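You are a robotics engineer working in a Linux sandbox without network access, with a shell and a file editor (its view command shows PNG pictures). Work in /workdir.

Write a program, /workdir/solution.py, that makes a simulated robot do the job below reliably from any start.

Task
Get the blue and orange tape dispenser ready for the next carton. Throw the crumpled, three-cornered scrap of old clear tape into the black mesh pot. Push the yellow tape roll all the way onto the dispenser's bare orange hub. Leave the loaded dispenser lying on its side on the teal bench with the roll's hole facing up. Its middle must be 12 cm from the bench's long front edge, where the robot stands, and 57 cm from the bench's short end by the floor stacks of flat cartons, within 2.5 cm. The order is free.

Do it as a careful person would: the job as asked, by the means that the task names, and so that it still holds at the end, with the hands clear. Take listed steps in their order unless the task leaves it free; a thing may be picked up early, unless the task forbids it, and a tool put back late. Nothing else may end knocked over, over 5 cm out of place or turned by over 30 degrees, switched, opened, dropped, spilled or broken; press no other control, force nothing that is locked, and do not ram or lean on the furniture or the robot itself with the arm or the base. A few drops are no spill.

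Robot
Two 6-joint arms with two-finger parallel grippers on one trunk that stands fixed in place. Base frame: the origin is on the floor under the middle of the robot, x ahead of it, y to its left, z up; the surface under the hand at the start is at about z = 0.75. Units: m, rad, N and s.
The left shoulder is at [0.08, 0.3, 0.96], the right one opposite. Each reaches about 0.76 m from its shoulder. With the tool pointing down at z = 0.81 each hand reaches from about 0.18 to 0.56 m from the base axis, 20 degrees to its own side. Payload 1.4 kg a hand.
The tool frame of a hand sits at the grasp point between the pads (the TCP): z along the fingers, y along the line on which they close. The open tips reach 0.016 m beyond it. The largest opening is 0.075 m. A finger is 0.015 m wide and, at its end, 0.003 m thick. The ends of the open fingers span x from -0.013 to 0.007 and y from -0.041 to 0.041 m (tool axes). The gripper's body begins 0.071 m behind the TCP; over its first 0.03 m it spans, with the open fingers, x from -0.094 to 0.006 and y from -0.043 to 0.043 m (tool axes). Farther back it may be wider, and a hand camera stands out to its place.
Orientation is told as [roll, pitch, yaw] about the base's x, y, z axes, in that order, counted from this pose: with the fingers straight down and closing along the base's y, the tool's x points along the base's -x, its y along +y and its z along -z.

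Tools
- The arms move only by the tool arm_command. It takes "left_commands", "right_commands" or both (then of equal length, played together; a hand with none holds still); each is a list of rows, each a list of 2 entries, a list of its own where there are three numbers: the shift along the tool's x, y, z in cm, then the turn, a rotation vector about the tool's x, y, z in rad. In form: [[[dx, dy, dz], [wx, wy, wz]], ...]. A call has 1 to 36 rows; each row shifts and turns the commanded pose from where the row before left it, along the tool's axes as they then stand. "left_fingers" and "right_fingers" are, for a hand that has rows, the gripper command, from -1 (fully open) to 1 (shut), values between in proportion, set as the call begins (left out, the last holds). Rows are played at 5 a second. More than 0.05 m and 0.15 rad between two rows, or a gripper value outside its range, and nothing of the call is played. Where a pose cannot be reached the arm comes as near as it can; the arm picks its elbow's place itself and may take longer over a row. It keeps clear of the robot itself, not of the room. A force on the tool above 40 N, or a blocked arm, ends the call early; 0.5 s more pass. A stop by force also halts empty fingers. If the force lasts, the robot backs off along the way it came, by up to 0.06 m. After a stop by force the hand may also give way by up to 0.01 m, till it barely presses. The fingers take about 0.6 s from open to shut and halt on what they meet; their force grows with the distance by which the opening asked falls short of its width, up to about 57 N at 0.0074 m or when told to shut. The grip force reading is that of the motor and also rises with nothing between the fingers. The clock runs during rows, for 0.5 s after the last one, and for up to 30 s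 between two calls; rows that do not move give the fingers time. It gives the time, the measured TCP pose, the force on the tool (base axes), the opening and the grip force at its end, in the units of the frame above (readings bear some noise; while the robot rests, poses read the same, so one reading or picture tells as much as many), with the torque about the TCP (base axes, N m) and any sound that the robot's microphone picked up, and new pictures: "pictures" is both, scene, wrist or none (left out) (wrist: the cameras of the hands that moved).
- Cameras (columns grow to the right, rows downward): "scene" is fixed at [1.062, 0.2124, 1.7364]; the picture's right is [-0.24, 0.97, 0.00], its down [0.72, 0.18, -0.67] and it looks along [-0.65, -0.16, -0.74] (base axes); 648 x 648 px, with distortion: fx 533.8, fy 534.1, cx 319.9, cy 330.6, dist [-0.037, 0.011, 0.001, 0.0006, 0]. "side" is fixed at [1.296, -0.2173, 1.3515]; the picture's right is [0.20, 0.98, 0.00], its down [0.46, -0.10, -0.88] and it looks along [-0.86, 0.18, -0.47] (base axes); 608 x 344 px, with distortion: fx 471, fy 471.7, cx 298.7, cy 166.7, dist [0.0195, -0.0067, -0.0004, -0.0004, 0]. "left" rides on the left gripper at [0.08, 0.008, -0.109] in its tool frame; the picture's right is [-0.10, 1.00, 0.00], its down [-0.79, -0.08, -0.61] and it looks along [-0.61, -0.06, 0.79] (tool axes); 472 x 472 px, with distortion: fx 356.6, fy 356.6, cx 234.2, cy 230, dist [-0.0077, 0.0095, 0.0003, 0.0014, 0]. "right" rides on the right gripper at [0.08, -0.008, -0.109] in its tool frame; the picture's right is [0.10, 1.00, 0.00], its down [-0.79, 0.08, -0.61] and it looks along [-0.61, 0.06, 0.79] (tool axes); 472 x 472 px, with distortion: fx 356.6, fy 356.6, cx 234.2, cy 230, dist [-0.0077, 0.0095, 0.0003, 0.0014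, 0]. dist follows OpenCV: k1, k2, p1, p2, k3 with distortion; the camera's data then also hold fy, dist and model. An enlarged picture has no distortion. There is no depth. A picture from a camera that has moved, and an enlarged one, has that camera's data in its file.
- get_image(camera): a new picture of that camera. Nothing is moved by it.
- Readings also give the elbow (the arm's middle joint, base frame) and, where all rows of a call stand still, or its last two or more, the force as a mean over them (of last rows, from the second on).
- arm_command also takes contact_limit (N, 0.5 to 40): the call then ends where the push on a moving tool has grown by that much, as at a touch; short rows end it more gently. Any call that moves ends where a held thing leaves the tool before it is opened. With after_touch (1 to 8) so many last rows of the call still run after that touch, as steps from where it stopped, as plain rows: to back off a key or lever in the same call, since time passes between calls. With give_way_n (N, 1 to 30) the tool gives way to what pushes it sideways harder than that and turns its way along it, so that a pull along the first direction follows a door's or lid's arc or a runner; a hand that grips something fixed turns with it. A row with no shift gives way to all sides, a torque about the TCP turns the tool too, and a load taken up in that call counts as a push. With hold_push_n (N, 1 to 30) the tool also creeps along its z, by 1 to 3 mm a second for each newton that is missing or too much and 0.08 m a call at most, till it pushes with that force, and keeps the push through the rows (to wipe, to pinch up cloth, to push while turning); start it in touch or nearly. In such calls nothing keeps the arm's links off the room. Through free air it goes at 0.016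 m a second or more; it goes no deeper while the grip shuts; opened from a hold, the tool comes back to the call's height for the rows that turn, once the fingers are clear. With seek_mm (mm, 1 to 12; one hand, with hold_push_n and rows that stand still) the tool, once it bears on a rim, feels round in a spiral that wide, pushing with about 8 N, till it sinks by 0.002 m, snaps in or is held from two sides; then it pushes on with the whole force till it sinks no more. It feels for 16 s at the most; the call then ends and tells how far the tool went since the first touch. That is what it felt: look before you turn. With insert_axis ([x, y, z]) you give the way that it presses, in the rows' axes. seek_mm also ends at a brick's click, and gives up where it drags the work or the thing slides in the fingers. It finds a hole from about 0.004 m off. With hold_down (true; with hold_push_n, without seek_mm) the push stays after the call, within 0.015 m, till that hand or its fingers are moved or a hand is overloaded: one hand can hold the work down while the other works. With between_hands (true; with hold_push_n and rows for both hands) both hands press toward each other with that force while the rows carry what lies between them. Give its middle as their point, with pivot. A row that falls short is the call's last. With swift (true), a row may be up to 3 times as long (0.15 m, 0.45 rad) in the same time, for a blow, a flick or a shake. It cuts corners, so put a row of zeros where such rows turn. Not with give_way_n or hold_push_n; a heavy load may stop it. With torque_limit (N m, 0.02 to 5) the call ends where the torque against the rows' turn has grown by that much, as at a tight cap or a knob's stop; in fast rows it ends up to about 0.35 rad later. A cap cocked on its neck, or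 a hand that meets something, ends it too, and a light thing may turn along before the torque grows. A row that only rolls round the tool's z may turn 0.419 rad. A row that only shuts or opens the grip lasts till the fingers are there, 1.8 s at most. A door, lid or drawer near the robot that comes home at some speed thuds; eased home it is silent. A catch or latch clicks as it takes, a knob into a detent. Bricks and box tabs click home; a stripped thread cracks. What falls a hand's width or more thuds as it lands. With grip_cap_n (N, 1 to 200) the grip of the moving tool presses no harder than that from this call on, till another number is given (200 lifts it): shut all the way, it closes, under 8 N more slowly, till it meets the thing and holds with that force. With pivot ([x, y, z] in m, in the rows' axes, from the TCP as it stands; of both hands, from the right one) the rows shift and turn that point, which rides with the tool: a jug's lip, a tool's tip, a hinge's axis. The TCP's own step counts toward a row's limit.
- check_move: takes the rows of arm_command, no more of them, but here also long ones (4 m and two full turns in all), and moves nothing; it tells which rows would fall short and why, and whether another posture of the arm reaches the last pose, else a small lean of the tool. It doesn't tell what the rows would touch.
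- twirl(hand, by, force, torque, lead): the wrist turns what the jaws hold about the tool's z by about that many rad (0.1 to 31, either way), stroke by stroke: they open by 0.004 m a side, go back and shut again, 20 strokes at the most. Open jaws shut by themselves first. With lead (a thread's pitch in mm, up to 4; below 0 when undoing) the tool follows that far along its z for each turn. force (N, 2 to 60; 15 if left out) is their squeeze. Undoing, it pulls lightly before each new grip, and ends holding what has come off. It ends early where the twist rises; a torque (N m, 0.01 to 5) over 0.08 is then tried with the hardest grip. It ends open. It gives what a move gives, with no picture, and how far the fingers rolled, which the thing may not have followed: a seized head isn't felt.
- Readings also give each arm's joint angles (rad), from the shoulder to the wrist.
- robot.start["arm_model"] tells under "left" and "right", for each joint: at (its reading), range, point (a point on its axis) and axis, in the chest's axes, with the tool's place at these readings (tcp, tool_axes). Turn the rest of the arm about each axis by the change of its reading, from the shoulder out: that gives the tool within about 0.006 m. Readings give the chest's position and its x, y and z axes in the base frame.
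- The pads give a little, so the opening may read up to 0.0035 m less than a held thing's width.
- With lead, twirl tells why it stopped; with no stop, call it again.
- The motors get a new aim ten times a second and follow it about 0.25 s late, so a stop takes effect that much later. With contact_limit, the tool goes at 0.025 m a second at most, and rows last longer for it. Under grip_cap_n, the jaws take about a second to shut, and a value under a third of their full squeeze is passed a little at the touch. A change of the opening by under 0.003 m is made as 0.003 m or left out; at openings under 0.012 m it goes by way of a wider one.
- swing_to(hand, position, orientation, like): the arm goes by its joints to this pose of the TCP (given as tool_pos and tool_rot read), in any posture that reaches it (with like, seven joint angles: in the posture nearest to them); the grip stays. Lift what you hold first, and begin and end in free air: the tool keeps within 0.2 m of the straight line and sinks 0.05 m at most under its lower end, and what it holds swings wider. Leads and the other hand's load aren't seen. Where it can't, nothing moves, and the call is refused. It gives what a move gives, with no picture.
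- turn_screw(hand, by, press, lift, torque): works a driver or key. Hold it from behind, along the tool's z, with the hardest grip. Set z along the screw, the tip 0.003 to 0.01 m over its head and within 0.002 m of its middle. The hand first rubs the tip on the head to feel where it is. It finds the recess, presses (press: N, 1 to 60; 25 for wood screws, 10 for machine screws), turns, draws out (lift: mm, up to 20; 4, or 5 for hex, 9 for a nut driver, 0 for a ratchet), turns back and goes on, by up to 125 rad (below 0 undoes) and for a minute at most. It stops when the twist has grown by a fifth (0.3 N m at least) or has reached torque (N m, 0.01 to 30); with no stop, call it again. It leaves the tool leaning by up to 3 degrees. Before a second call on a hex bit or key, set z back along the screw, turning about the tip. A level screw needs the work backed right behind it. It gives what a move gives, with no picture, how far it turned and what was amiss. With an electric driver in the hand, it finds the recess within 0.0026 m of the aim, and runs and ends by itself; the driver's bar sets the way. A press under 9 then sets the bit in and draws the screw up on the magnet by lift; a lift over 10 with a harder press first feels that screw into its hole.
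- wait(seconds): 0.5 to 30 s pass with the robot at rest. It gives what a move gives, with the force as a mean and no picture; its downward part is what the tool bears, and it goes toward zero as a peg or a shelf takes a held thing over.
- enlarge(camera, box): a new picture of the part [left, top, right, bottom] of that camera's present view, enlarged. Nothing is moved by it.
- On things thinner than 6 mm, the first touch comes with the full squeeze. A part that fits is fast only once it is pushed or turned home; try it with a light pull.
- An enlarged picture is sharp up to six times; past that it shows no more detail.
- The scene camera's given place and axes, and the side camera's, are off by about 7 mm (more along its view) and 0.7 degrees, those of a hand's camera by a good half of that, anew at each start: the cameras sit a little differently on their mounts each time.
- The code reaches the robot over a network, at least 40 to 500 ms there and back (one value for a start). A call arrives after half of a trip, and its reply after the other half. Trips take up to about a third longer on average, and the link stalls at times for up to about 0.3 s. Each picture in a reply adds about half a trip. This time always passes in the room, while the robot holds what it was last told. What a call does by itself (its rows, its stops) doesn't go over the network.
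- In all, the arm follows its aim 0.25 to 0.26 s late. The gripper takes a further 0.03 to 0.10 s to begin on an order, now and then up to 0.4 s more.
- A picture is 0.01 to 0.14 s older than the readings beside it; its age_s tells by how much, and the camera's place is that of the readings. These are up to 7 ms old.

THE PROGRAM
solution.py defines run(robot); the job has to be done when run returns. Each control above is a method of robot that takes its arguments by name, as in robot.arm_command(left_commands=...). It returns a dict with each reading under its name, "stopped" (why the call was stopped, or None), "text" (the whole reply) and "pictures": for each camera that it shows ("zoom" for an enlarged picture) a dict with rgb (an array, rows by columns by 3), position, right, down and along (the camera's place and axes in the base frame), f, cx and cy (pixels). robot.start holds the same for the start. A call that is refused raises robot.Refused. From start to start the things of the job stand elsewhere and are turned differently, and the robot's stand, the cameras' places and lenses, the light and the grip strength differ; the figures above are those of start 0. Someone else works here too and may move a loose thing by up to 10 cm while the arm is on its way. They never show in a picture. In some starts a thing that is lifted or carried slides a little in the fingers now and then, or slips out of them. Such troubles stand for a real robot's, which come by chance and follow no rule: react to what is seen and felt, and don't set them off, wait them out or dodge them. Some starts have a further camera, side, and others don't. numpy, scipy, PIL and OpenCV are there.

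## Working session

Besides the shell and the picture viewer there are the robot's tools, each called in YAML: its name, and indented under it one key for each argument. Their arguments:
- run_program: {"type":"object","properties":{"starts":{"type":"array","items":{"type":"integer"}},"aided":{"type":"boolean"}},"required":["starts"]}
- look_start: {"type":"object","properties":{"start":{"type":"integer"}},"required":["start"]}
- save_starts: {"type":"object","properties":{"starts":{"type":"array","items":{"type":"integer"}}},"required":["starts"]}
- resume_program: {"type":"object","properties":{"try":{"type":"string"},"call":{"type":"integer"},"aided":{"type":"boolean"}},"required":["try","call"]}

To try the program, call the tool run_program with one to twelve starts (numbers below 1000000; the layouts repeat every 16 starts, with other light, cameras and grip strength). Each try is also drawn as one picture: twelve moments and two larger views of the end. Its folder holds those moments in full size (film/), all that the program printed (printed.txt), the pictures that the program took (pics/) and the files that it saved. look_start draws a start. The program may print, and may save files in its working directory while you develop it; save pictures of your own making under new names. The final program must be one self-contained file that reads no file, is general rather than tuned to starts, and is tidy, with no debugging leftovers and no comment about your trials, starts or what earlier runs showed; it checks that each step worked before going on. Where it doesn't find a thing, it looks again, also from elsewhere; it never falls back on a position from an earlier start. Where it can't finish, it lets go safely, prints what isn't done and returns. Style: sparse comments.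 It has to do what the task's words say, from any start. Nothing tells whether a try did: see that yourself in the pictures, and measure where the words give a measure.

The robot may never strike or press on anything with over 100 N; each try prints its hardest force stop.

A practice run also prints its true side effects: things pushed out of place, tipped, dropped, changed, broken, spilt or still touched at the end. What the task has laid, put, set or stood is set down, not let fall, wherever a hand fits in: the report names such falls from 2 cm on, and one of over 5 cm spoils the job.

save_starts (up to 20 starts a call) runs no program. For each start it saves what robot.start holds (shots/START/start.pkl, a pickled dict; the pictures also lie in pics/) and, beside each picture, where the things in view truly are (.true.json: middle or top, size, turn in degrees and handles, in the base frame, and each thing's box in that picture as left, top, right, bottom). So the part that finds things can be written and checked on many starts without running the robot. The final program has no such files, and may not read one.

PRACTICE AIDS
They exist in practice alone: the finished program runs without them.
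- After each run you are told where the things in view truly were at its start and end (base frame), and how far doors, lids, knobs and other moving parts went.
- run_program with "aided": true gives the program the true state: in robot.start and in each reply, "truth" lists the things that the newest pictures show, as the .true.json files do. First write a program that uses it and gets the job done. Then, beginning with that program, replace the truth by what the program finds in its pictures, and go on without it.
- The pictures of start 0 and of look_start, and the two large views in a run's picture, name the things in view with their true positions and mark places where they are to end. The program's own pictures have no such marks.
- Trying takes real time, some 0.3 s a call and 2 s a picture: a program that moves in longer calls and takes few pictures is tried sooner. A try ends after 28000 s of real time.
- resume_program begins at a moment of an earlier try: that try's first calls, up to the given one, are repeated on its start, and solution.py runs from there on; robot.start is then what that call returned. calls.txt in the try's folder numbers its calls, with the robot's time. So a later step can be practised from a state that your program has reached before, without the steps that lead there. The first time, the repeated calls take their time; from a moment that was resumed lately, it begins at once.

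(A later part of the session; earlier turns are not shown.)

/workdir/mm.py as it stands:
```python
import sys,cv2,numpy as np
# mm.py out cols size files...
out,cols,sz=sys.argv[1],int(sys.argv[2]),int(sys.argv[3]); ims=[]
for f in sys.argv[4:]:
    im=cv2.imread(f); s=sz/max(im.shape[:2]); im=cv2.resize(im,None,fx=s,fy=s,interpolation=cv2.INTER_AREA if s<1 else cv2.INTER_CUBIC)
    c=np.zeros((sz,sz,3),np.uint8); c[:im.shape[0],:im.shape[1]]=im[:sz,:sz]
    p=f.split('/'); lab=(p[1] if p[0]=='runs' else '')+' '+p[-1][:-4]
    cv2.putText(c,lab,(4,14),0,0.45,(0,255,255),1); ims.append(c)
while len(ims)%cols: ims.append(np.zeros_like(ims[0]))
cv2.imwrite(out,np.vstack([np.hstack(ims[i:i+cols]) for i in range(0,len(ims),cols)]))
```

```bash
cd /workdir; cat > dev/vis.py <<'E'
from scipy import ndimage as ndi, optimize
class View:
    def __init__(s,pic):
        s.rgb=np.asarray(pic['rgb']); s.pos=np.array(pic['position'],float)
        s.R=Rot.from_matrix(np.array([pic['right'],pic['down'],pic['along']]).T).as_matrix()
        s.f=np.array([pic['f'],pic.get('fy',pic['f'])]); s.c=np.array([pic['cx'],pic['cy']]); s.dist=np.array(pic.get('dist',np.zeros(5)),float)
        s.h,s.w=s.rgb.shape[:2]
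    def px(s,P):
        q=(np.asarray(P)-s.pos)@s.R; x=q[...,0]/q[...,2]; y=q[...,1]/q[...,2]; k1,k2,p1,p2,k3=s.dist; r2=x*x+y*y
        g=1+r2*(k1+r2*(k2+r2*k3))
        return np.stack([x*g+2*p1*x*y+p2*(r2+2*x*x),y*g+p1*(r2+2*y*y)+2*p2*x*y],-1)*s.f+s.c
    def rays(s,uv):
        uv=np.asarray(uv,float); K=np.array([[s.f[0],0,s.c[0]],[0,s.f[1],s.c[1]],[0,0,1]])
        n=cv2.undistortPoints(uv.reshape(-1,1,2),K,s.dist).reshape(uv.shape)
        return np.concatenate([n,np.ones(n.shape[:-1]+(1,))],-1)@s.R.T
    def hit(s,uv,z):
        d=s.rays(uv); return s.pos+d*((z-s.pos[2])/d[...,2])[...,None]
    def top(s,c,z,half,res):
        g=np.arange(-half,half,res); X,Y=np.meshgrid(c[0]+g,c[1]+g,indexing='ij')
        uv=s.px(np.stack([X,Y,0*X+z],-1)).astype(np.float32)
        return cv2.remap(s.rgb,uv[...,0],uv[...,1],cv2.INTER_LINEAR)
def circ(c,n,r,h,a):
    n=n/np.linalg.norm(n); u=np.array([1.,0,0])-n*n[0]; u/=np.linalg.norm(u); v=np.cross(n,u)
    return c+h*n+r*(np.cos(a)[:,None]*u+np.sin(a)[:,None]*v)
E
cat > a2.py <<'E'
exec(open('dev/base.py').read()); exec(open('dev/vis.py').read())
import json
def load(f):
    p=json.load(open(f+'.json')); p['rgb']=cv2.imread(f+'.png')[...,::-1].copy(); return View(p)
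v=load('runs/002_start15/pics/001_zoom'); w=load('runs/002_start15/pics/002_zoom'); s=load('runs/002_start15/pics/005_zoom')
ims=[]
for V,c,zs in [(v,[.415,.056],[.752,.796,.809]),(w,[.4,.2],[.75,.798,.798])]:
    row=[]
    for z in zs:
        im=V.top(c,z,.11,.0004); row.append(im)
    ims.append(np.hstack(row))
cv2.imwrite('v/a.png',np.vstack(ims)[...,::-1])
E
python3 a2.py; python3 mm.py v/b.png 2 900 runs/003_start15/pics/050_left.png runs/003_start15/pics/054_left.png
```

```text
(no output)
```

View /workdir/v/a.png

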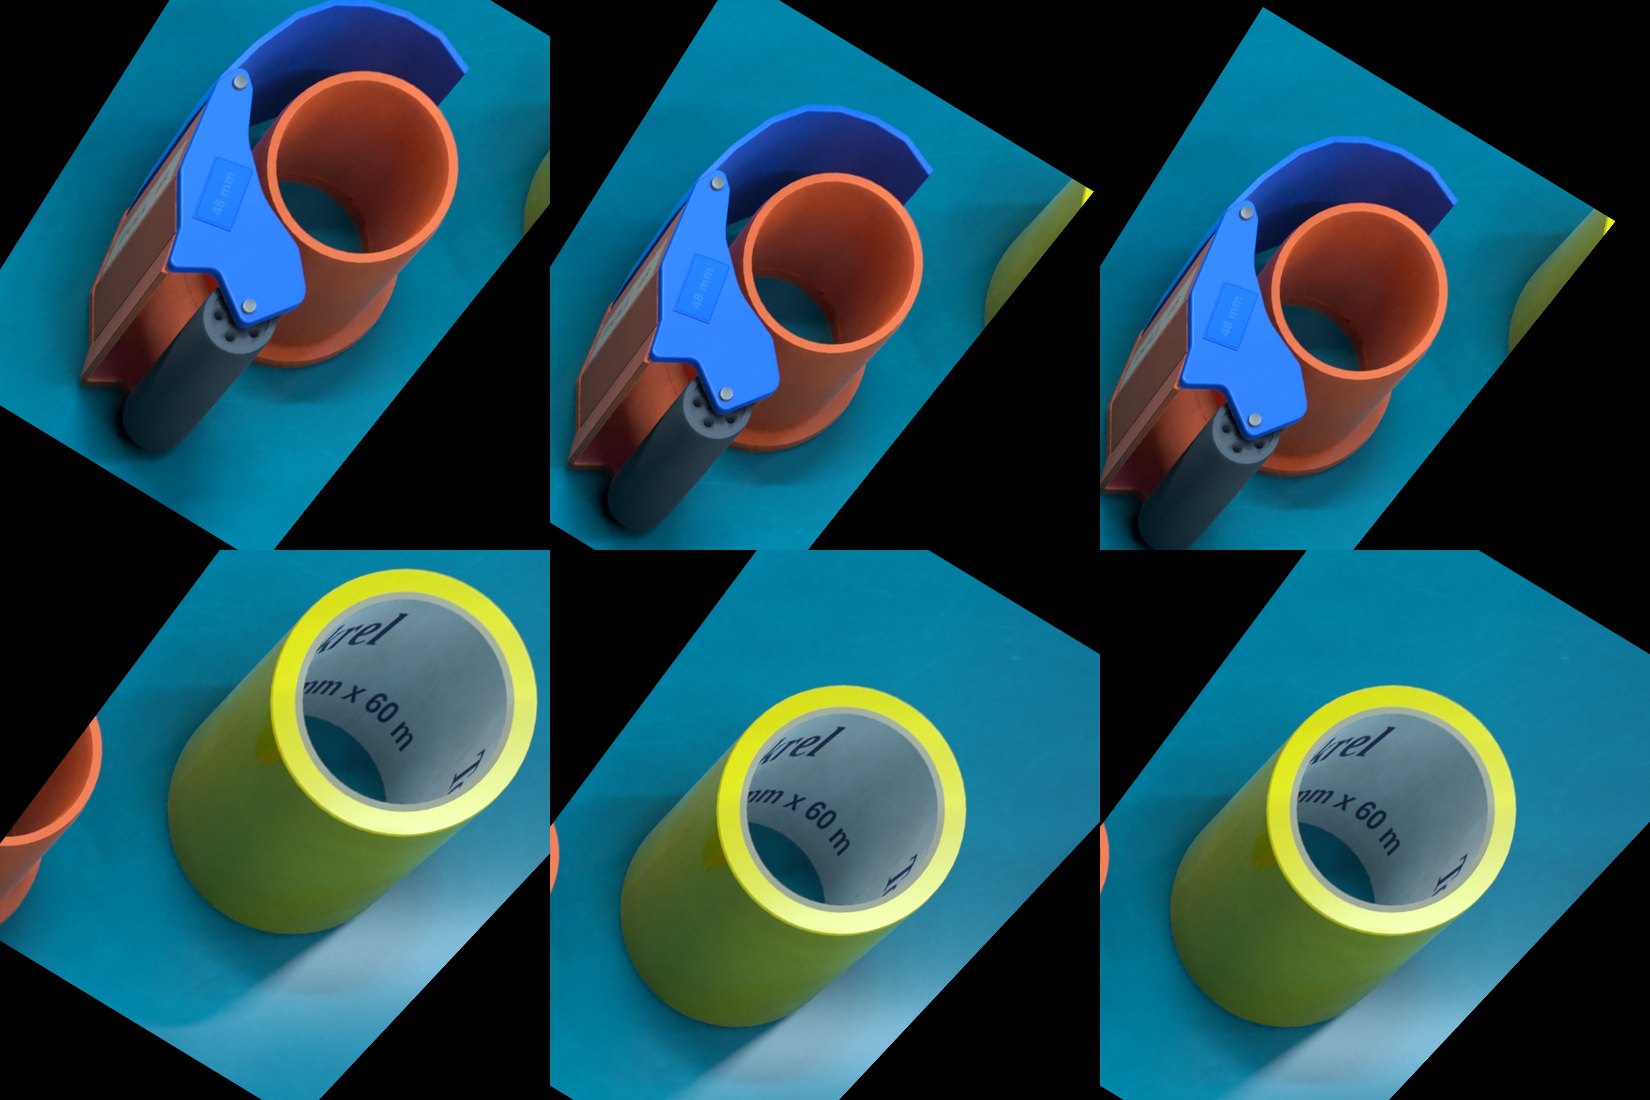

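View /workdir/v/b.png

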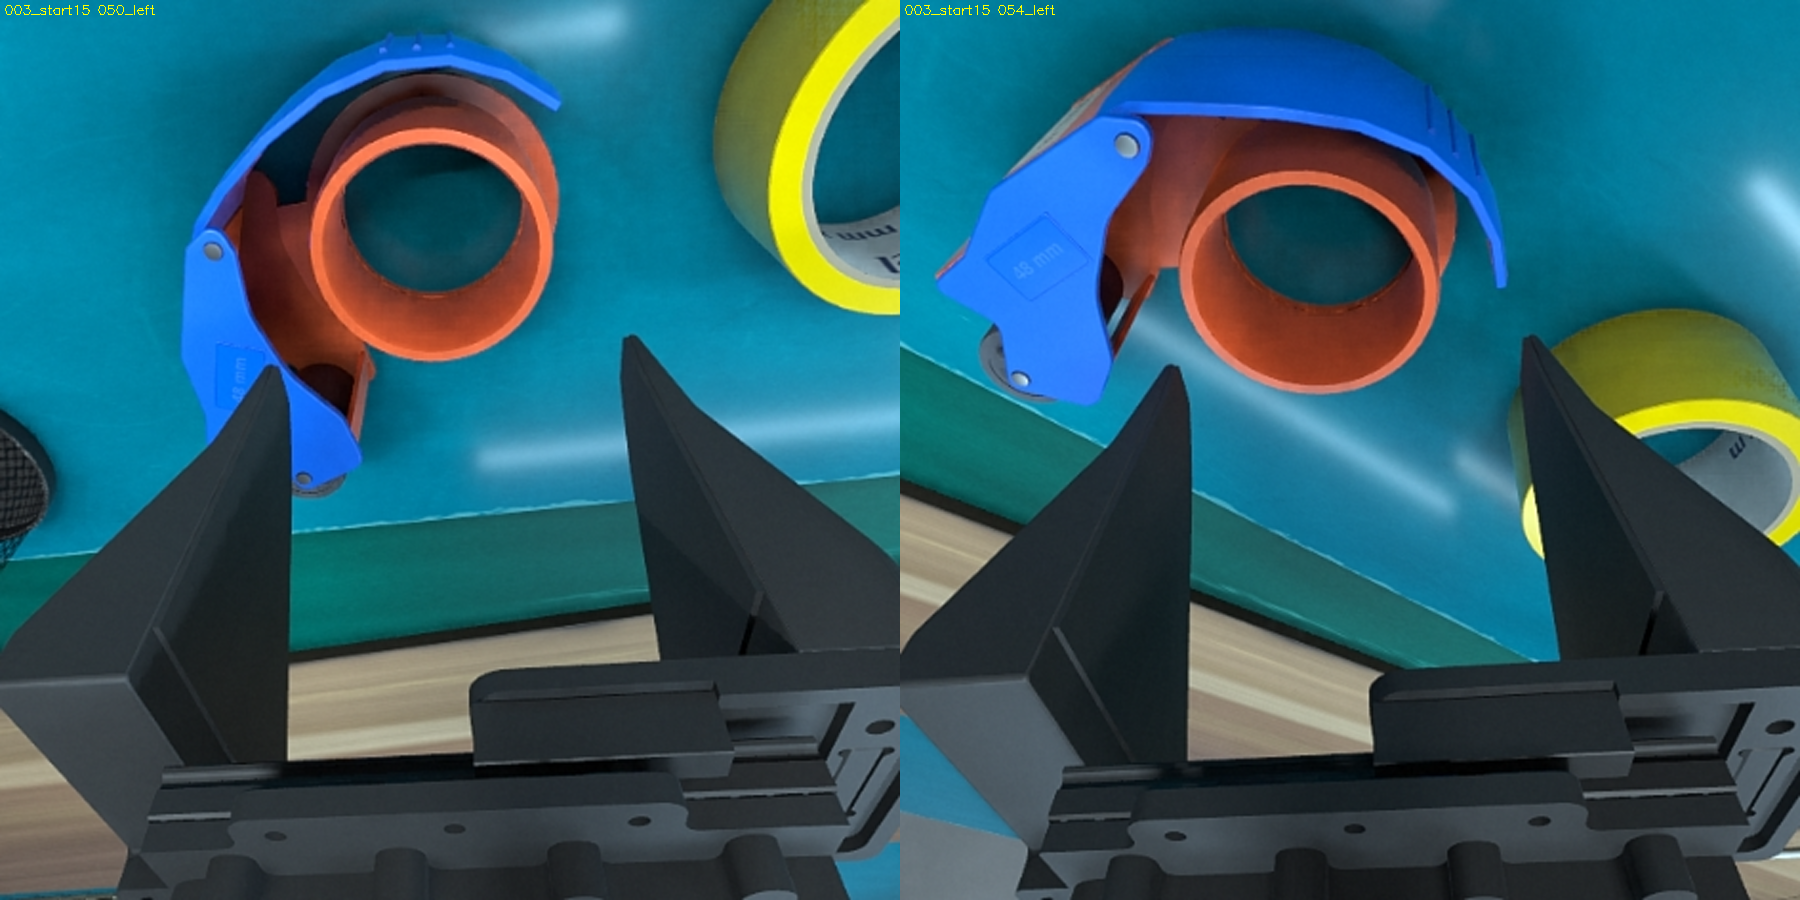

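```bash
cd /workdir; cat >> dev/vis.py <<'E'
UP=np.array([0,0,1.])
def unit(v): return v/np.linalg.norm(v)
def chan(v,name):
    a=v.rgb.astype(np.float32); r,g,b=a[...,0],a[...,1],a[...,2]
    return {'yellow':lambda:(r+g)/2-b,'red':lambda:r,'orange':lambda:r-b,'lum':lambda:.5*r+.5*g}[name]()
# radius, height over the top face, channel, +1 where brighter inside, where seen
ROLL=[[.0495,0,'lum',1,'all'],[.0408,0,'yellow',-1,'all'],[.0495,-.048,'yellow',1,'near'],[.038,-.048,'red',-1,'far']]
HUB=[[.036,0,'red',1,'all'],[.0325,0,'red',-1,'all'],[.0325,-.044,'red',-1,'far'],[.045,-.045,'red',1,'near']]
def edges(v,model,c,n,reach,N=120):
    out=[]; a=np.arange(N)*2*np.pi/N
    for k,(r,h,ch,sg,vis) in enumerate(model):
        P=circ(c,n,r,h,a); rad=(P-c-h*n)/r; ray=v.pos-P
        ok=np.ones(N,bool)
        if vis=='near': ok=(ray*rad).sum(1)>0.05*np.linalg.norm(ray,axis=1)
        if vis=='far': ok=np.linalg.norm(P+ray*(-h/(ray@n))[:,None]-c,axis=1)<r-0.002
        uv=v.px(P); t=v.px(circ(c,n,r,h,a+.01))-uv; t/=np.linalg.norm(t,axis=1)[:,None]; m=t[:,::-1]*[1,-1]
        m*=np.sign((m*(v.px(P+rad*.001)-uv)).sum(1))[:,None]
        ok&=(uv>3).all(1)&(uv<[v.w-4,v.h-4]).all(1)
        if not ok.any(): continue
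        s=np.arange(-reach-1.5,reach+1.51,.5); im=chan(v,ch)
        pr=0
        for o in (-1,0,1):
            q=(uv+o*t)[ok,None]+s[None,:,None]*m[ok,None]
            pr=pr+ndi.map_coordinates(im,[q[...,1],q[...,0]],order=1,mode='nearest')/3
        g=-sg*ndi.gaussian_filter1d(pr,1.5,axis=1,order=1,mode='nearest')*2
        peak=(g[:,1:-1]>=g[:,:-2])&(g[:,1:-1]>=g[:,2:])
        sc=np.where(peak,np.sqrt(np.maximum(g[:,1:-1],0)),0)*np.exp(-.5*(s[1:-1]/reach)**2)
        i=sc.argmax(1)+1; j=np.arange(len(i)); g0,g1,g2=g[j,i-1],g[j,i],g[j,i+1]
        off=s[i]+.5*np.clip(.5*(g0-g2)/np.minimum(g0-2*g1+g2,-1e-6),-1,1)
        w=np.clip((g1-2)/8,0,1)*(sc.max(1)>0)
        out.append((k,a[ok],uv[ok]+off[:,None]*m[ok],m[ok],w))
    return out
def resid(v,model,E,c,n): return np.concatenate([((v.px(circ(c,n,model[k][0],model[k][1],a))-uv)*m).sum(1) for k,a,uv,m,w in E])
def fit_ring(v,model,c,n,reaches=(9,6,4,3,2,2)):
    c=np.array(c,float); n=unit(np.array(n,float))
    for reach in reaches:
        E=edges(v,model,c,n,reach); w=np.concatenate([e[4] for e in E])
        f=lambda x: resid(v,model,E,c+x[:3],unit(n+[x[3],x[4],0]))*w
        x=optimize.least_squares(f,np.zeros(5),loss='cauchy',f_scale=reach/5,x_scale=[.001]*3+[.02]*2,max_nfev=15).x
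        c=c+x[:3]; n=unit(n+[x[3],x[4],0])
    r=resid(v,model,E,c,n)
    return c,n,E,r,w
def find_ring(v,model,z,around,half=.2,res=.001):
    im=v.top(around,z,half,res).astype(np.float32); r,g,b=im[...,0],im[...,1],im[...,2]
    if model is ROLL: F=np.clip(np.minimum(r,g)-b,0,None)*(g>.7*r)
    else: F=r*np.clip((r-np.maximum(g,b))/(r+20)/.3,0,1)
    best=(-1,)
    for sc in (.88,.92,.96,1,1.04,1.08,1.12):
        ro,ri=model[0][0]*sc/res,model[1][0]*sc/res; m=int(ro+8); d=np.hypot(*np.mgrid[-m:m+1,-m:m+1])
        A=(d>ri)&(d<ro); B=(d>ro+1)&(d<ro+4)|(d<ri-1)&(d>ri-4)
        S=cv2.filter2D(F,-1,(A/A.sum()-.8*B/B.sum()).astype(np.float32),borderType=cv2.BORDER_CONSTANT)
        i=np.unravel_index(S.argmax(),S.shape)
        if S[i]>best[0]: best=(S[i],sc,np.array([around[0]-half+i[0]*res,around[1]-half+i[1]*res,z]))
    return best[0],v.pos+(best[2]-v.pos)/best[1]
def draw(v,model,c,n,E=None,s=2):
    im=cv2.resize(v.rgb,None,fx=s,fy=s,interpolation=cv2.INTER_CUBIC)
    for r,h,*_ in model:
        for p in v.px(circ(c,n,r,h,np.arange(90)*2*np.pi/90)): cv2.circle(im,tuple(((p+.5)*s-.5).round().astype(int).tolist()),1,(255,255,255),-1)
    for e in E or []:
        for p,w in zip(e[2],e[4]):
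            if w>.3: cv2.circle(im,tuple(((p+.5)*s-.5).round().astype(int).tolist()),1,(255,0,255),-1)
    return im
def load(f):
    import json
    p=json.load(open(f+'.json')); p['rgb']=cv2.imread(f+'.png')[...,::-1].copy(); return View(p)
E
cat > a3.py <<'E'
exec(open('dev/base.py').read()); exec(open('dev/vis.py').read())
ims=[]
for model,z,tr,fs in [(ROLL,.798,[.4,.2],['003_left','046_left','048_left','055_left','../../002_start15/pics/002_zoom','../../002_start15/pics/006_zoom']),(HUB,.796,[.415,.056],['050_left','051_left','052_left','053_left','054_left','../../002_start15/pics/001_zoom','../../002_start15/pics/005_zoom'])]:
    fits=[]
    for f in fs:
        v=load('runs/003_start15/pics/'+f)
        sc,c=find_ring(v,model,z,tr)
        c,n,E,r,w=fit_ring(v,model,c,UP)
        print(f[-8:],round(sc),(1000*(c-[*tr,z])).round(1),np.degrees(n[:2]).round(2),'inl',((abs(r)<.7)&(w>.3)).mean().round(2),np.median(abs(r)).round(2))
        fits.append([v,c,n]); ims.append(cv2.resize(draw(v,model,c,n,E),(560,560)))
    for it in range(4):
        Es=[edges(v,model,c,n,3) for v,c,n in fits]
        def mod(x): return [[model[0][0],0]+model[0][2:],[x[0],0]+model[1][2:],[x[1],x[2]]+model[2][2:],[x[3],x[4]]+model[3][2:]]
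        def F(x):
            m=mod(x); return np.concatenate([resid(v,m,E,c+x[5+5*i:8+5*i],unit(n+[*x[8+5*i:10+5*i],0]))*np.concatenate([e[4] for e in E]) for i,((v,c,n),E) in enumerate(zip(fits,Es))])
        x=optimize.least_squares(F,np.r_[model[1][0],model[2][:2],model[3][:2],np.zeros(5*len(fits))],loss='cauchy',f_scale=.5,x_scale=.001).x
        model[:]=mod(x)
        for i,ft in enumerate(fits): ft[1]=ft[1]+x[5+5*i:8+5*i]; ft[2]=unit(ft[2]+[*x[8+5*i:10+5*i],0])
    print([np.round(m[:2],5) for m in model])
    for f,(v,c,n),E in zip(fs,fits,Es):
        r=resid(v,model,E,c,n)
        print(f[-8:],(1000*(c-[*tr,z])).round(1),np.degrees(n[:2]).round(2),np.median(abs(r)).round(2))
ims=ims[:12]
cv2.imwrite('v/a.png',np.vstack([np.hstack(ims[i:i+4]) for i in range(0,12,4)])[...,::-1])
E
time python3 a3.py
```

```text
003_left 169 [ 3.6 -1.  -5.8] [-1.4  -0.24] inl 0.96 0.12
046_left 158 [ 1.6 -2.3 -5.3] [-1.31  0.15] inl 1.0 0.11
048_left 154 [ 2.9  0.8 -5.6] [-1.54 -0.17] inl 0.93 0.14
055_left 145 [ 6.1  4.9 -1.6] [-1.59 -0.11] inl 0.84 0.12
002_zoom 119 [-4.   4.1  2.7] [0.08 0.  ] inl 0.94 0.3
006_zoom 133 [-7.3 -2.3  6.3] [ 0.91 -0.04] inl 1.0 0.14
[array([0.0495, 0.    ]), array([0.0409, 0.    ]), array([ 0.0496, -0.0478]), array([ 0.038 , -0.0481])]
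003_left [ 3.7 -1.  -6. ] [-1.4  -0.22] 0.09
046_left [ 1.7 -2.3 -5.5] [-1.32  0.15] 0.07
048_left [ 3.   0.8 -5.8] [-1.53 -0.17] 0.11
055_left [ 6.1  4.9 -1.6] [-1.54 -0.13] 0.11
002_zoom [-4.1  4.2  2.6] [0.11 0.02] 0.15
006_zoom [-7.  -2.3  6.5] [ 0.84 -0.04] 0.12
050_left 161 [ 0.8 -5.9 -7.6] [-0.01  0.92] inl 0.81 0.29
051_left 161 [-0.  -4.9 -7.7] [ 0.04 -0.36] inl 0.86 0.17
052_left 100 [ 2.1 -6.3 -4.6] [-1.51  0.59] inl 0.67 0.23
053_left 132 [ 0.9 -8.1 -4.1] [-1.46  0.14] inl 0.68 0.27
054_left 147 [ 3.1 -4.7 -4.2] [-1.15  1.72] inl 0.82 0.18
001_zoom 181 [-4.9  2.9  0.1] [0.1  0.07] inl 0.8 0.14
005_zoom 128 [-13.7  -4.7  -0.7] [0.88 0.  ] inl 0.79 0.26
[array([0.036, 0.   ]), array([0.0324, 0.    ]), array([ 0.031 , -0.0428]), array([ 0.0426, -0.0433])]
050_left [ 0.8 -5.9 -8. ] [-1.14  0.85] 0.13
051_left [-0.  -4.8 -8. ] [-1.13  0.59] 0.1
052_left [ 2.2 -6.4 -4.7] [-1.74  0.84] 0.14
053_left [ 0.9 -8.2 -4.5] [-1.74  0.92] 0.14
054_left [ 3.3 -4.6 -4.5] [-1.76  1.62] 0.1
001_zoom [-4.6  2.6  0.5] [0.17 0.02] 0.18
005_zoom [-8.  -2.9  2.4] [ 0.62 -0.09] 0.21
real	0m5.683s
user	0m8.893s
sys	0m0.172s
```

View /workdir/v/a.png

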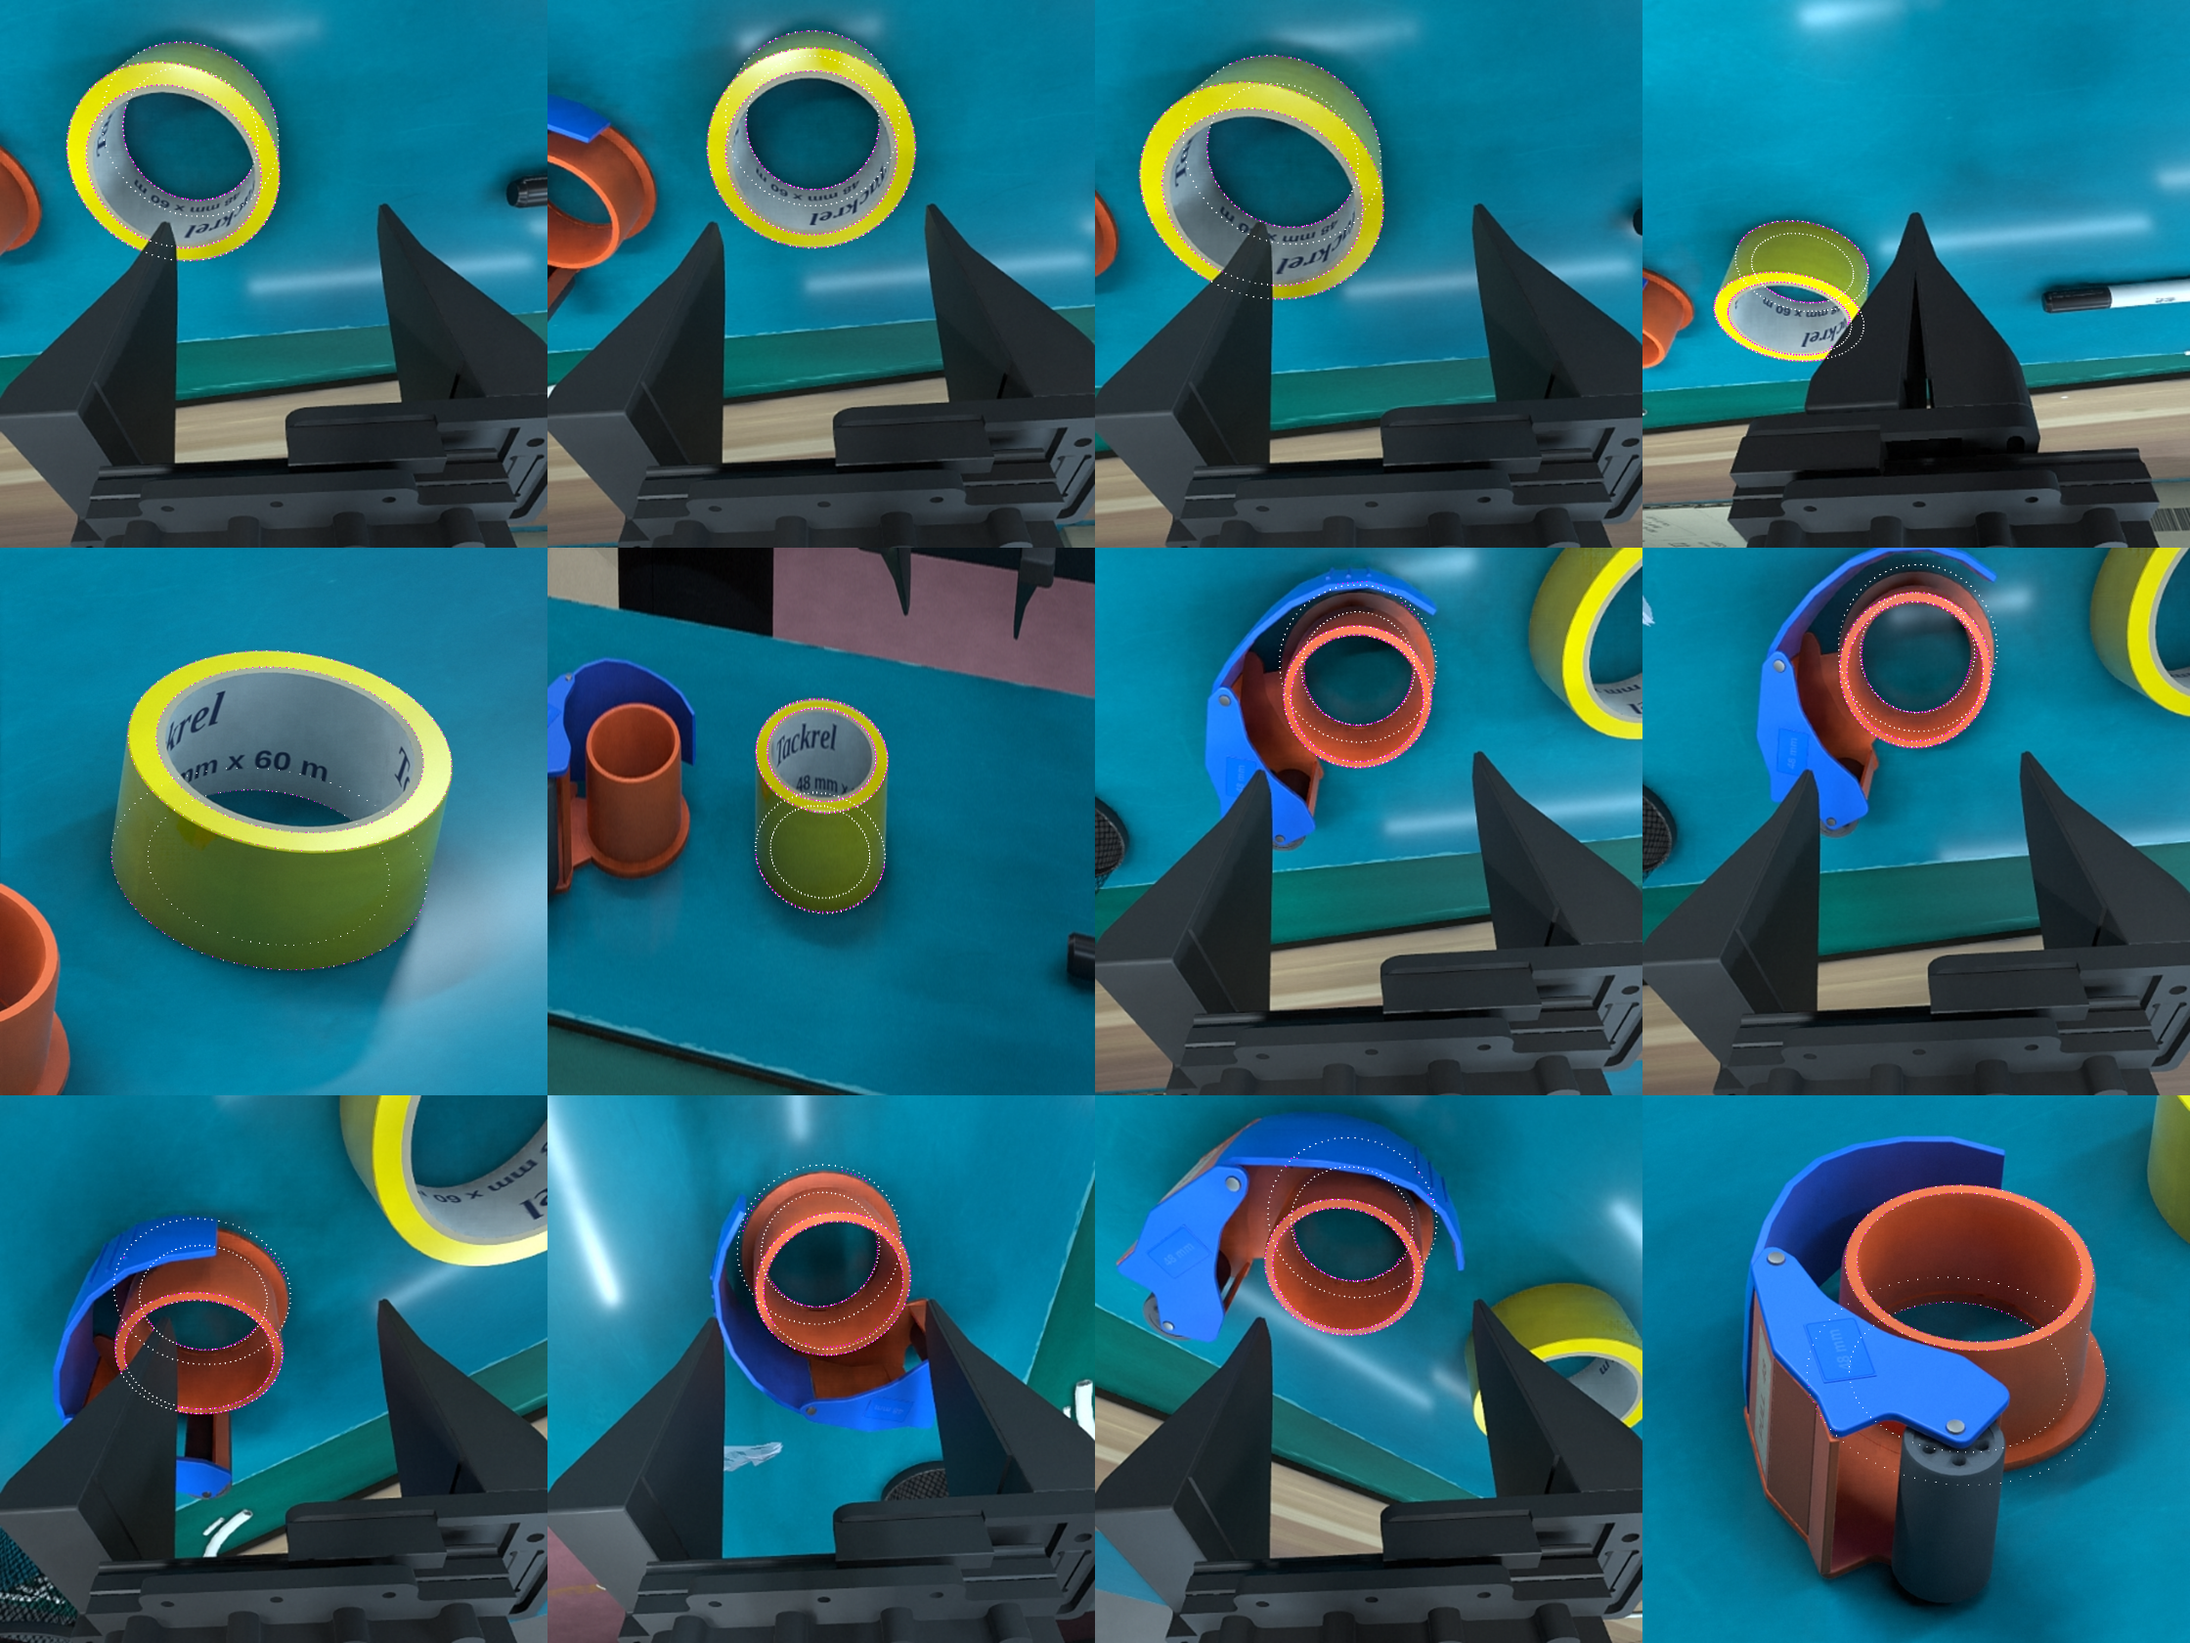

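save_starts:
  starts: [16,17,18,19,20,21,22,23,24,25,26,27,28,29,30,31,32,33,34,35]

```text
shots/16: start.pkl, pics/000_scene.true.json, pics/000_right.true.json, pics/000_left.true.json, pics/000_side.true.json
shots/17: start.pkl, pics/000_scene.true.json, pics/000_right.true.json, pics/000_left.true.json, pics/000_side.true.json
shots/18: start.pkl, pics/000_scene.true.json, pics/000_right.true.json, pics/000_left.true.json, pics/000_side.true.json
shots/19: start.pkl, pics/000_scene.true.json, pics/000_right.true.json, pics/000_left.true.json, pics/000_side.true.json
shots/20: start.pkl, pics/000_scene.true.json, pics/000_right.true.json, pics/000_left.true.json, pics/000_side.true.json
shots/21: start.pkl, pics/000_scene.true.json, pics/000_right.true.json, pics/000_left.true.json, pics/000_side.true.json
shots/22: start.pkl, pics/000_scene.true.json, pics/000_right.true.json, pics/000_left.true.json, pics/000_side.true.json
shots/23: start.pkl, pics/000_scene.true.json, pics/000_right.true.json, pics/000_left.true.json, pics/000_side.true.json
shots/24: start.pkl, pics/000_scene.true.json, pics/000_right.true.json, pics/000_left.true.json, pics/000_side.true.json
shots/25: start.pkl, pics/000_scene.true.json, pics/000_right.true.json, pics/000_left.true.json, pics/000_side.true.json
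shots/26: start.pkl, pics/000_scene.true.json, pics/000_right.true.json, pics/000_left.true.json, pics/000_side.true.json
shots/27: start.pkl, pics/000_scene.true.json, pics/000_right.true.json, pics/000_left.true.json, pics/000_side.true.json
shots/28: start.pkl, pics/000_scene.true.json, pics/000_right.true.json, pics/000_left.true.json, pics/000_side.true.json
shots/29: start.pkl, pics/000_scene.true.json, pics/000_right.true.json, pics/000_left.true.json, pics/000_side.true.json
shots/30: start.pkl, pics/000_scene.true.json, pics/000_right.true.json, pics/000_left.true.json, pics/000_side.true.json
shots/31: start.pkl, pics/000_scene.true.json, pics/000_right.true.json, pics/000_left.true.json, pics/000_side.true.json
shots/32: start.pkl, pics/000_scene.true.json, pics/000_right.true.json, pics/000_left.true.json, pics/000_side.true.json
shots/33: start.pkl, pics/000_scene.true.json, pics/000_right.true.json, pics/000_left.true.json, pics/000_side.true.json
shots/34: start.pkl, pics/000_scene.true.json, pics/000_right.true.json, pics/000_left.true.json, pics/000_side.true.json
shots/35: start.pkl, pics/000_scene.true.json, pics/000_right.true.json, pics/000_left.true.json, pics/000_side.true.json
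```

save_starts:
  starts: [36,37,38,39,40,41,42,43,44,45,46,47,48,49,50,51,52,53,54,55]

```text
shots/36: start.pkl, pics/000_scene.true.json, pics/000_right.true.json, pics/000_left.true.json, pics/000_side.true.json
shots/37: start.pkl, pics/000_scene.true.json, pics/000_right.true.json, pics/000_left.true.json, pics/000_side.true.json
shots/38: start.pkl, pics/000_scene.true.json, pics/000_right.true.json, pics/000_left.true.json, pics/000_side.true.json
shots/39: start.pkl, pics/000_scene.true.json, pics/000_right.true.json, pics/000_left.true.json, pics/000_side.true.json
shots/40: start.pkl, pics/000_scene.true.json, pics/000_right.true.json, pics/000_left.true.json, pics/000_side.true.json
shots/41: start.pkl, pics/000_scene.true.json, pics/000_right.true.json, pics/000_left.true.json, pics/000_side.true.json
shots/42: start.pkl, pics/000_scene.true.json, pics/000_right.true.json, pics/000_left.true.json, pics/000_side.true.json
shots/43: start.pkl, pics/000_scene.true.json, pics/000_right.true.json, pics/000_left.true.json, pics/000_side.true.json
shots/44: start.pkl, pics/000_scene.true.json, pics/000_right.true.json, pics/000_left.true.json, pics/000_side.true.json
shots/45: start.pkl, pics/000_scene.true.json, pics/000_right.true.json, pics/000_left.true.json, pics/000_side.true.json
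shots/46: start.pkl, pics/000_scene.true.json, pics/000_right.true.json, pics/000_left.true.json, pics/000_side.true.json
shots/47: start.pkl, pics/000_scene.true.json, pics/000_right.true.json, pics/000_left.true.json, pics/000_side.true.json
shots/48: start.pkl, pics/000_scene.true.json, pics/000_right.true.json, pics/000_left.true.json, pics/000_side.true.json
shots/49: start.pkl, pics/000_scene.true.json, pics/000_right.true.json, pics/000_left.true.json, pics/000_side.true.json
shots/50: start.pkl, pics/000_scene.true.json, pics/000_right.true.json, pics/000_left.true.json, pics/000_side.true.json
shots/51: start.pkl, pics/000_scene.true.json, pics/000_right.true.json, pics/000_left.true.json, pics/000_side.true.json
shots/52: start.pkl, pics/000_scene.true.json, pics/000_right.true.json, pics/000_left.true.json, pics/000_side.true.json
shots/53: start.pkl, pics/000_scene.true.json, pics/000_right.true.json, pics/000_left.true.json, pics/000_side.true.json
shots/54: start.pkl, pics/000_scene.true.json, pics/000_right.true.json, pics/000_left.true.json, pics/000_side.true.json
shots/55: start.pkl, pics/000_scene.true.json, pics/000_right.true.json, pics/000_left.true.json, pics/000_side.true.json
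```

save_starts:
  starts: [56,57,58,59,60,61,62,63,64,65,66,67,68,69,70,71,72,73,74,75]

```text
shots/56: start.pkl, pics/000_scene.true.json, pics/000_right.true.json, pics/000_left.true.json, pics/000_side.true.json
shots/57: start.pkl, pics/000_scene.true.json, pics/000_right.true.json, pics/000_left.true.json, pics/000_side.true.json
shots/58: start.pkl, pics/000_scene.true.json, pics/000_right.true.json, pics/000_left.true.json, pics/000_side.true.json
shots/59: start.pkl, pics/000_scene.true.json, pics/000_right.true.json, pics/000_left.true.json, pics/000_side.true.json
shots/60: start.pkl, pics/000_scene.true.json, pics/000_right.true.json, pics/000_left.true.json, pics/000_side.true.json
shots/61: start.pkl, pics/000_scene.true.json, pics/000_right.true.json, pics/000_left.true.json, pics/000_side.true.json
shots/62: start.pkl, pics/000_scene.true.json, pics/000_right.true.json, pics/000_left.true.json, pics/000_side.true.json
shots/63: start.pkl, pics/000_scene.true.json, pics/000_right.true.json, pics/000_left.true.json, pics/000_side.true.json
shots/64: start.pkl, pics/000_scene.true.json, pics/000_right.true.json, pics/000_left.true.json, pics/000_side.true.json
shots/65: start.pkl, pics/000_scene.true.json, pics/000_right.true.json, pics/000_left.true.json, pics/000_side.true.json
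shots/66: start.pkl, pics/000_scene.true.json, pics/000_right.true.json, pics/000_left.true.json, pics/000_side.true.json
shots/67: start.pkl, pics/000_scene.true.json, pics/000_right.true.json, pics/000_left.true.json, pics/000_side.true.json
shots/68: start.pkl, pics/000_scene.true.json, pics/000_right.true.json, pics/000_left.true.json, pics/000_side.true.json
shots/69: start.pkl, pics/000_scene.true.json, pics/000_right.true.json, pics/000_left.true.json, pics/000_side.true.json
shots/70: start.pkl, pics/000_scene.true.json, pics/000_right.true.json, pics/000_left.true.json, pics/000_side.true.json
shots/71: start.pkl, pics/000_scene.true.json, pics/000_right.true.json, pics/000_left.true.json, pics/000_side.true.json
shots/72: start.pkl, pics/000_scene.true.json, pics/000_right.true.json, pics/000_left.true.json, pics/000_side.true.json
shots/73: start.pkl, pics/000_scene.true.json, pics/000_right.true.json, pics/000_left.true.json, pics/000_side.true.json
shots/74: start.pkl, pics/000_scene.true.json, pics/000_right.true.json, pics/000_left.true.json, pics/000_side.true.json
shots/75: start.pkl, pics/000_scene.true.json, pics/000_right.true.json, pics/000_left.true.json, pics/000_side.true.json
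```

save_starts:
  starts: [76,77,78,79,80,81,82,83,84,85,86,87,88,89,90,91,92,93,94,95]

```text
shots/76: start.pkl, pics/000_scene.true.json, pics/000_right.true.json, pics/000_left.true.json, pics/000_side.true.json
shots/77: start.pkl, pics/000_scene.true.json, pics/000_right.true.json, pics/000_left.true.json, pics/000_side.true.json
shots/78: start.pkl, pics/000_scene.true.json, pics/000_right.true.json, pics/000_left.true.json, pics/000_side.true.json
shots/79: start.pkl, pics/000_scene.true.json, pics/000_right.true.json, pics/000_left.true.json, pics/000_side.true.json
shots/80: start.pkl, pics/000_scene.true.json, pics/000_right.true.json, pics/000_left.true.json, pics/000_side.true.json
shots/81: start.pkl, pics/000_scene.true.json, pics/000_right.true.json, pics/000_left.true.json, pics/000_side.true.json
shots/82: start.pkl, pics/000_scene.true.json, pics/000_right.true.json, pics/000_left.true.json, pics/000_side.true.json
shots/83: start.pkl, pics/000_scene.true.json, pics/000_right.true.json, pics/000_left.true.json, pics/000_side.true.json
shots/84: start.pkl, pics/000_scene.true.json, pics/000_right.true.json, pics/000_left.true.json, pics/000_side.true.json
shots/85: start.pkl, pics/000_scene.true.json, pics/000_right.true.json, pics/000_left.true.json, pics/000_side.true.json
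shots/86: start.pkl, pics/000_scene.true.json, pics/000_right.true.json, pics/000_left.true.json, pics/000_side.true.json
shots/87: start.pkl, pics/000_scene.true.json, pics/000_right.true.json, pics/000_left.true.json, pics/000_side.true.json
shots/88: start.pkl, pics/000_scene.true.json, pics/000_right.true.json, pics/000_left.true.json, pics/000_side.true.json
shots/89: start.pkl, pics/000_scene.true.json, pics/000_right.true.json, pics/000_left.true.json, pics/000_side.true.json
shots/90: start.pkl, pics/000_scene.true.json, pics/000_right.true.json, pics/000_left.true.json, pics/000_side.true.json
shots/91: start.pkl, pics/000_scene.true.json, pics/000_right.true.json, pics/000_left.true.json, pics/000_side.true.json
shots/92: start.pkl, pics/000_scene.true.json, pics/000_right.true.json, pics/000_left.true.json, pics/000_side.true.json
shots/93: start.pkl, pics/000_scene.true.json, pics/000_right.true.json, pics/000_left.true.json, pics/000_side.true.json
shots/94: start.pkl, pics/000_scene.true.json, pics/000_right.true.json, pics/000_left.true.json, pics/000_side.true.json
shots/95: start.pkl, pics/000_scene.true.json, pics/000_right.true.json, pics/000_left.true.json, pics/000_side.true.json
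```

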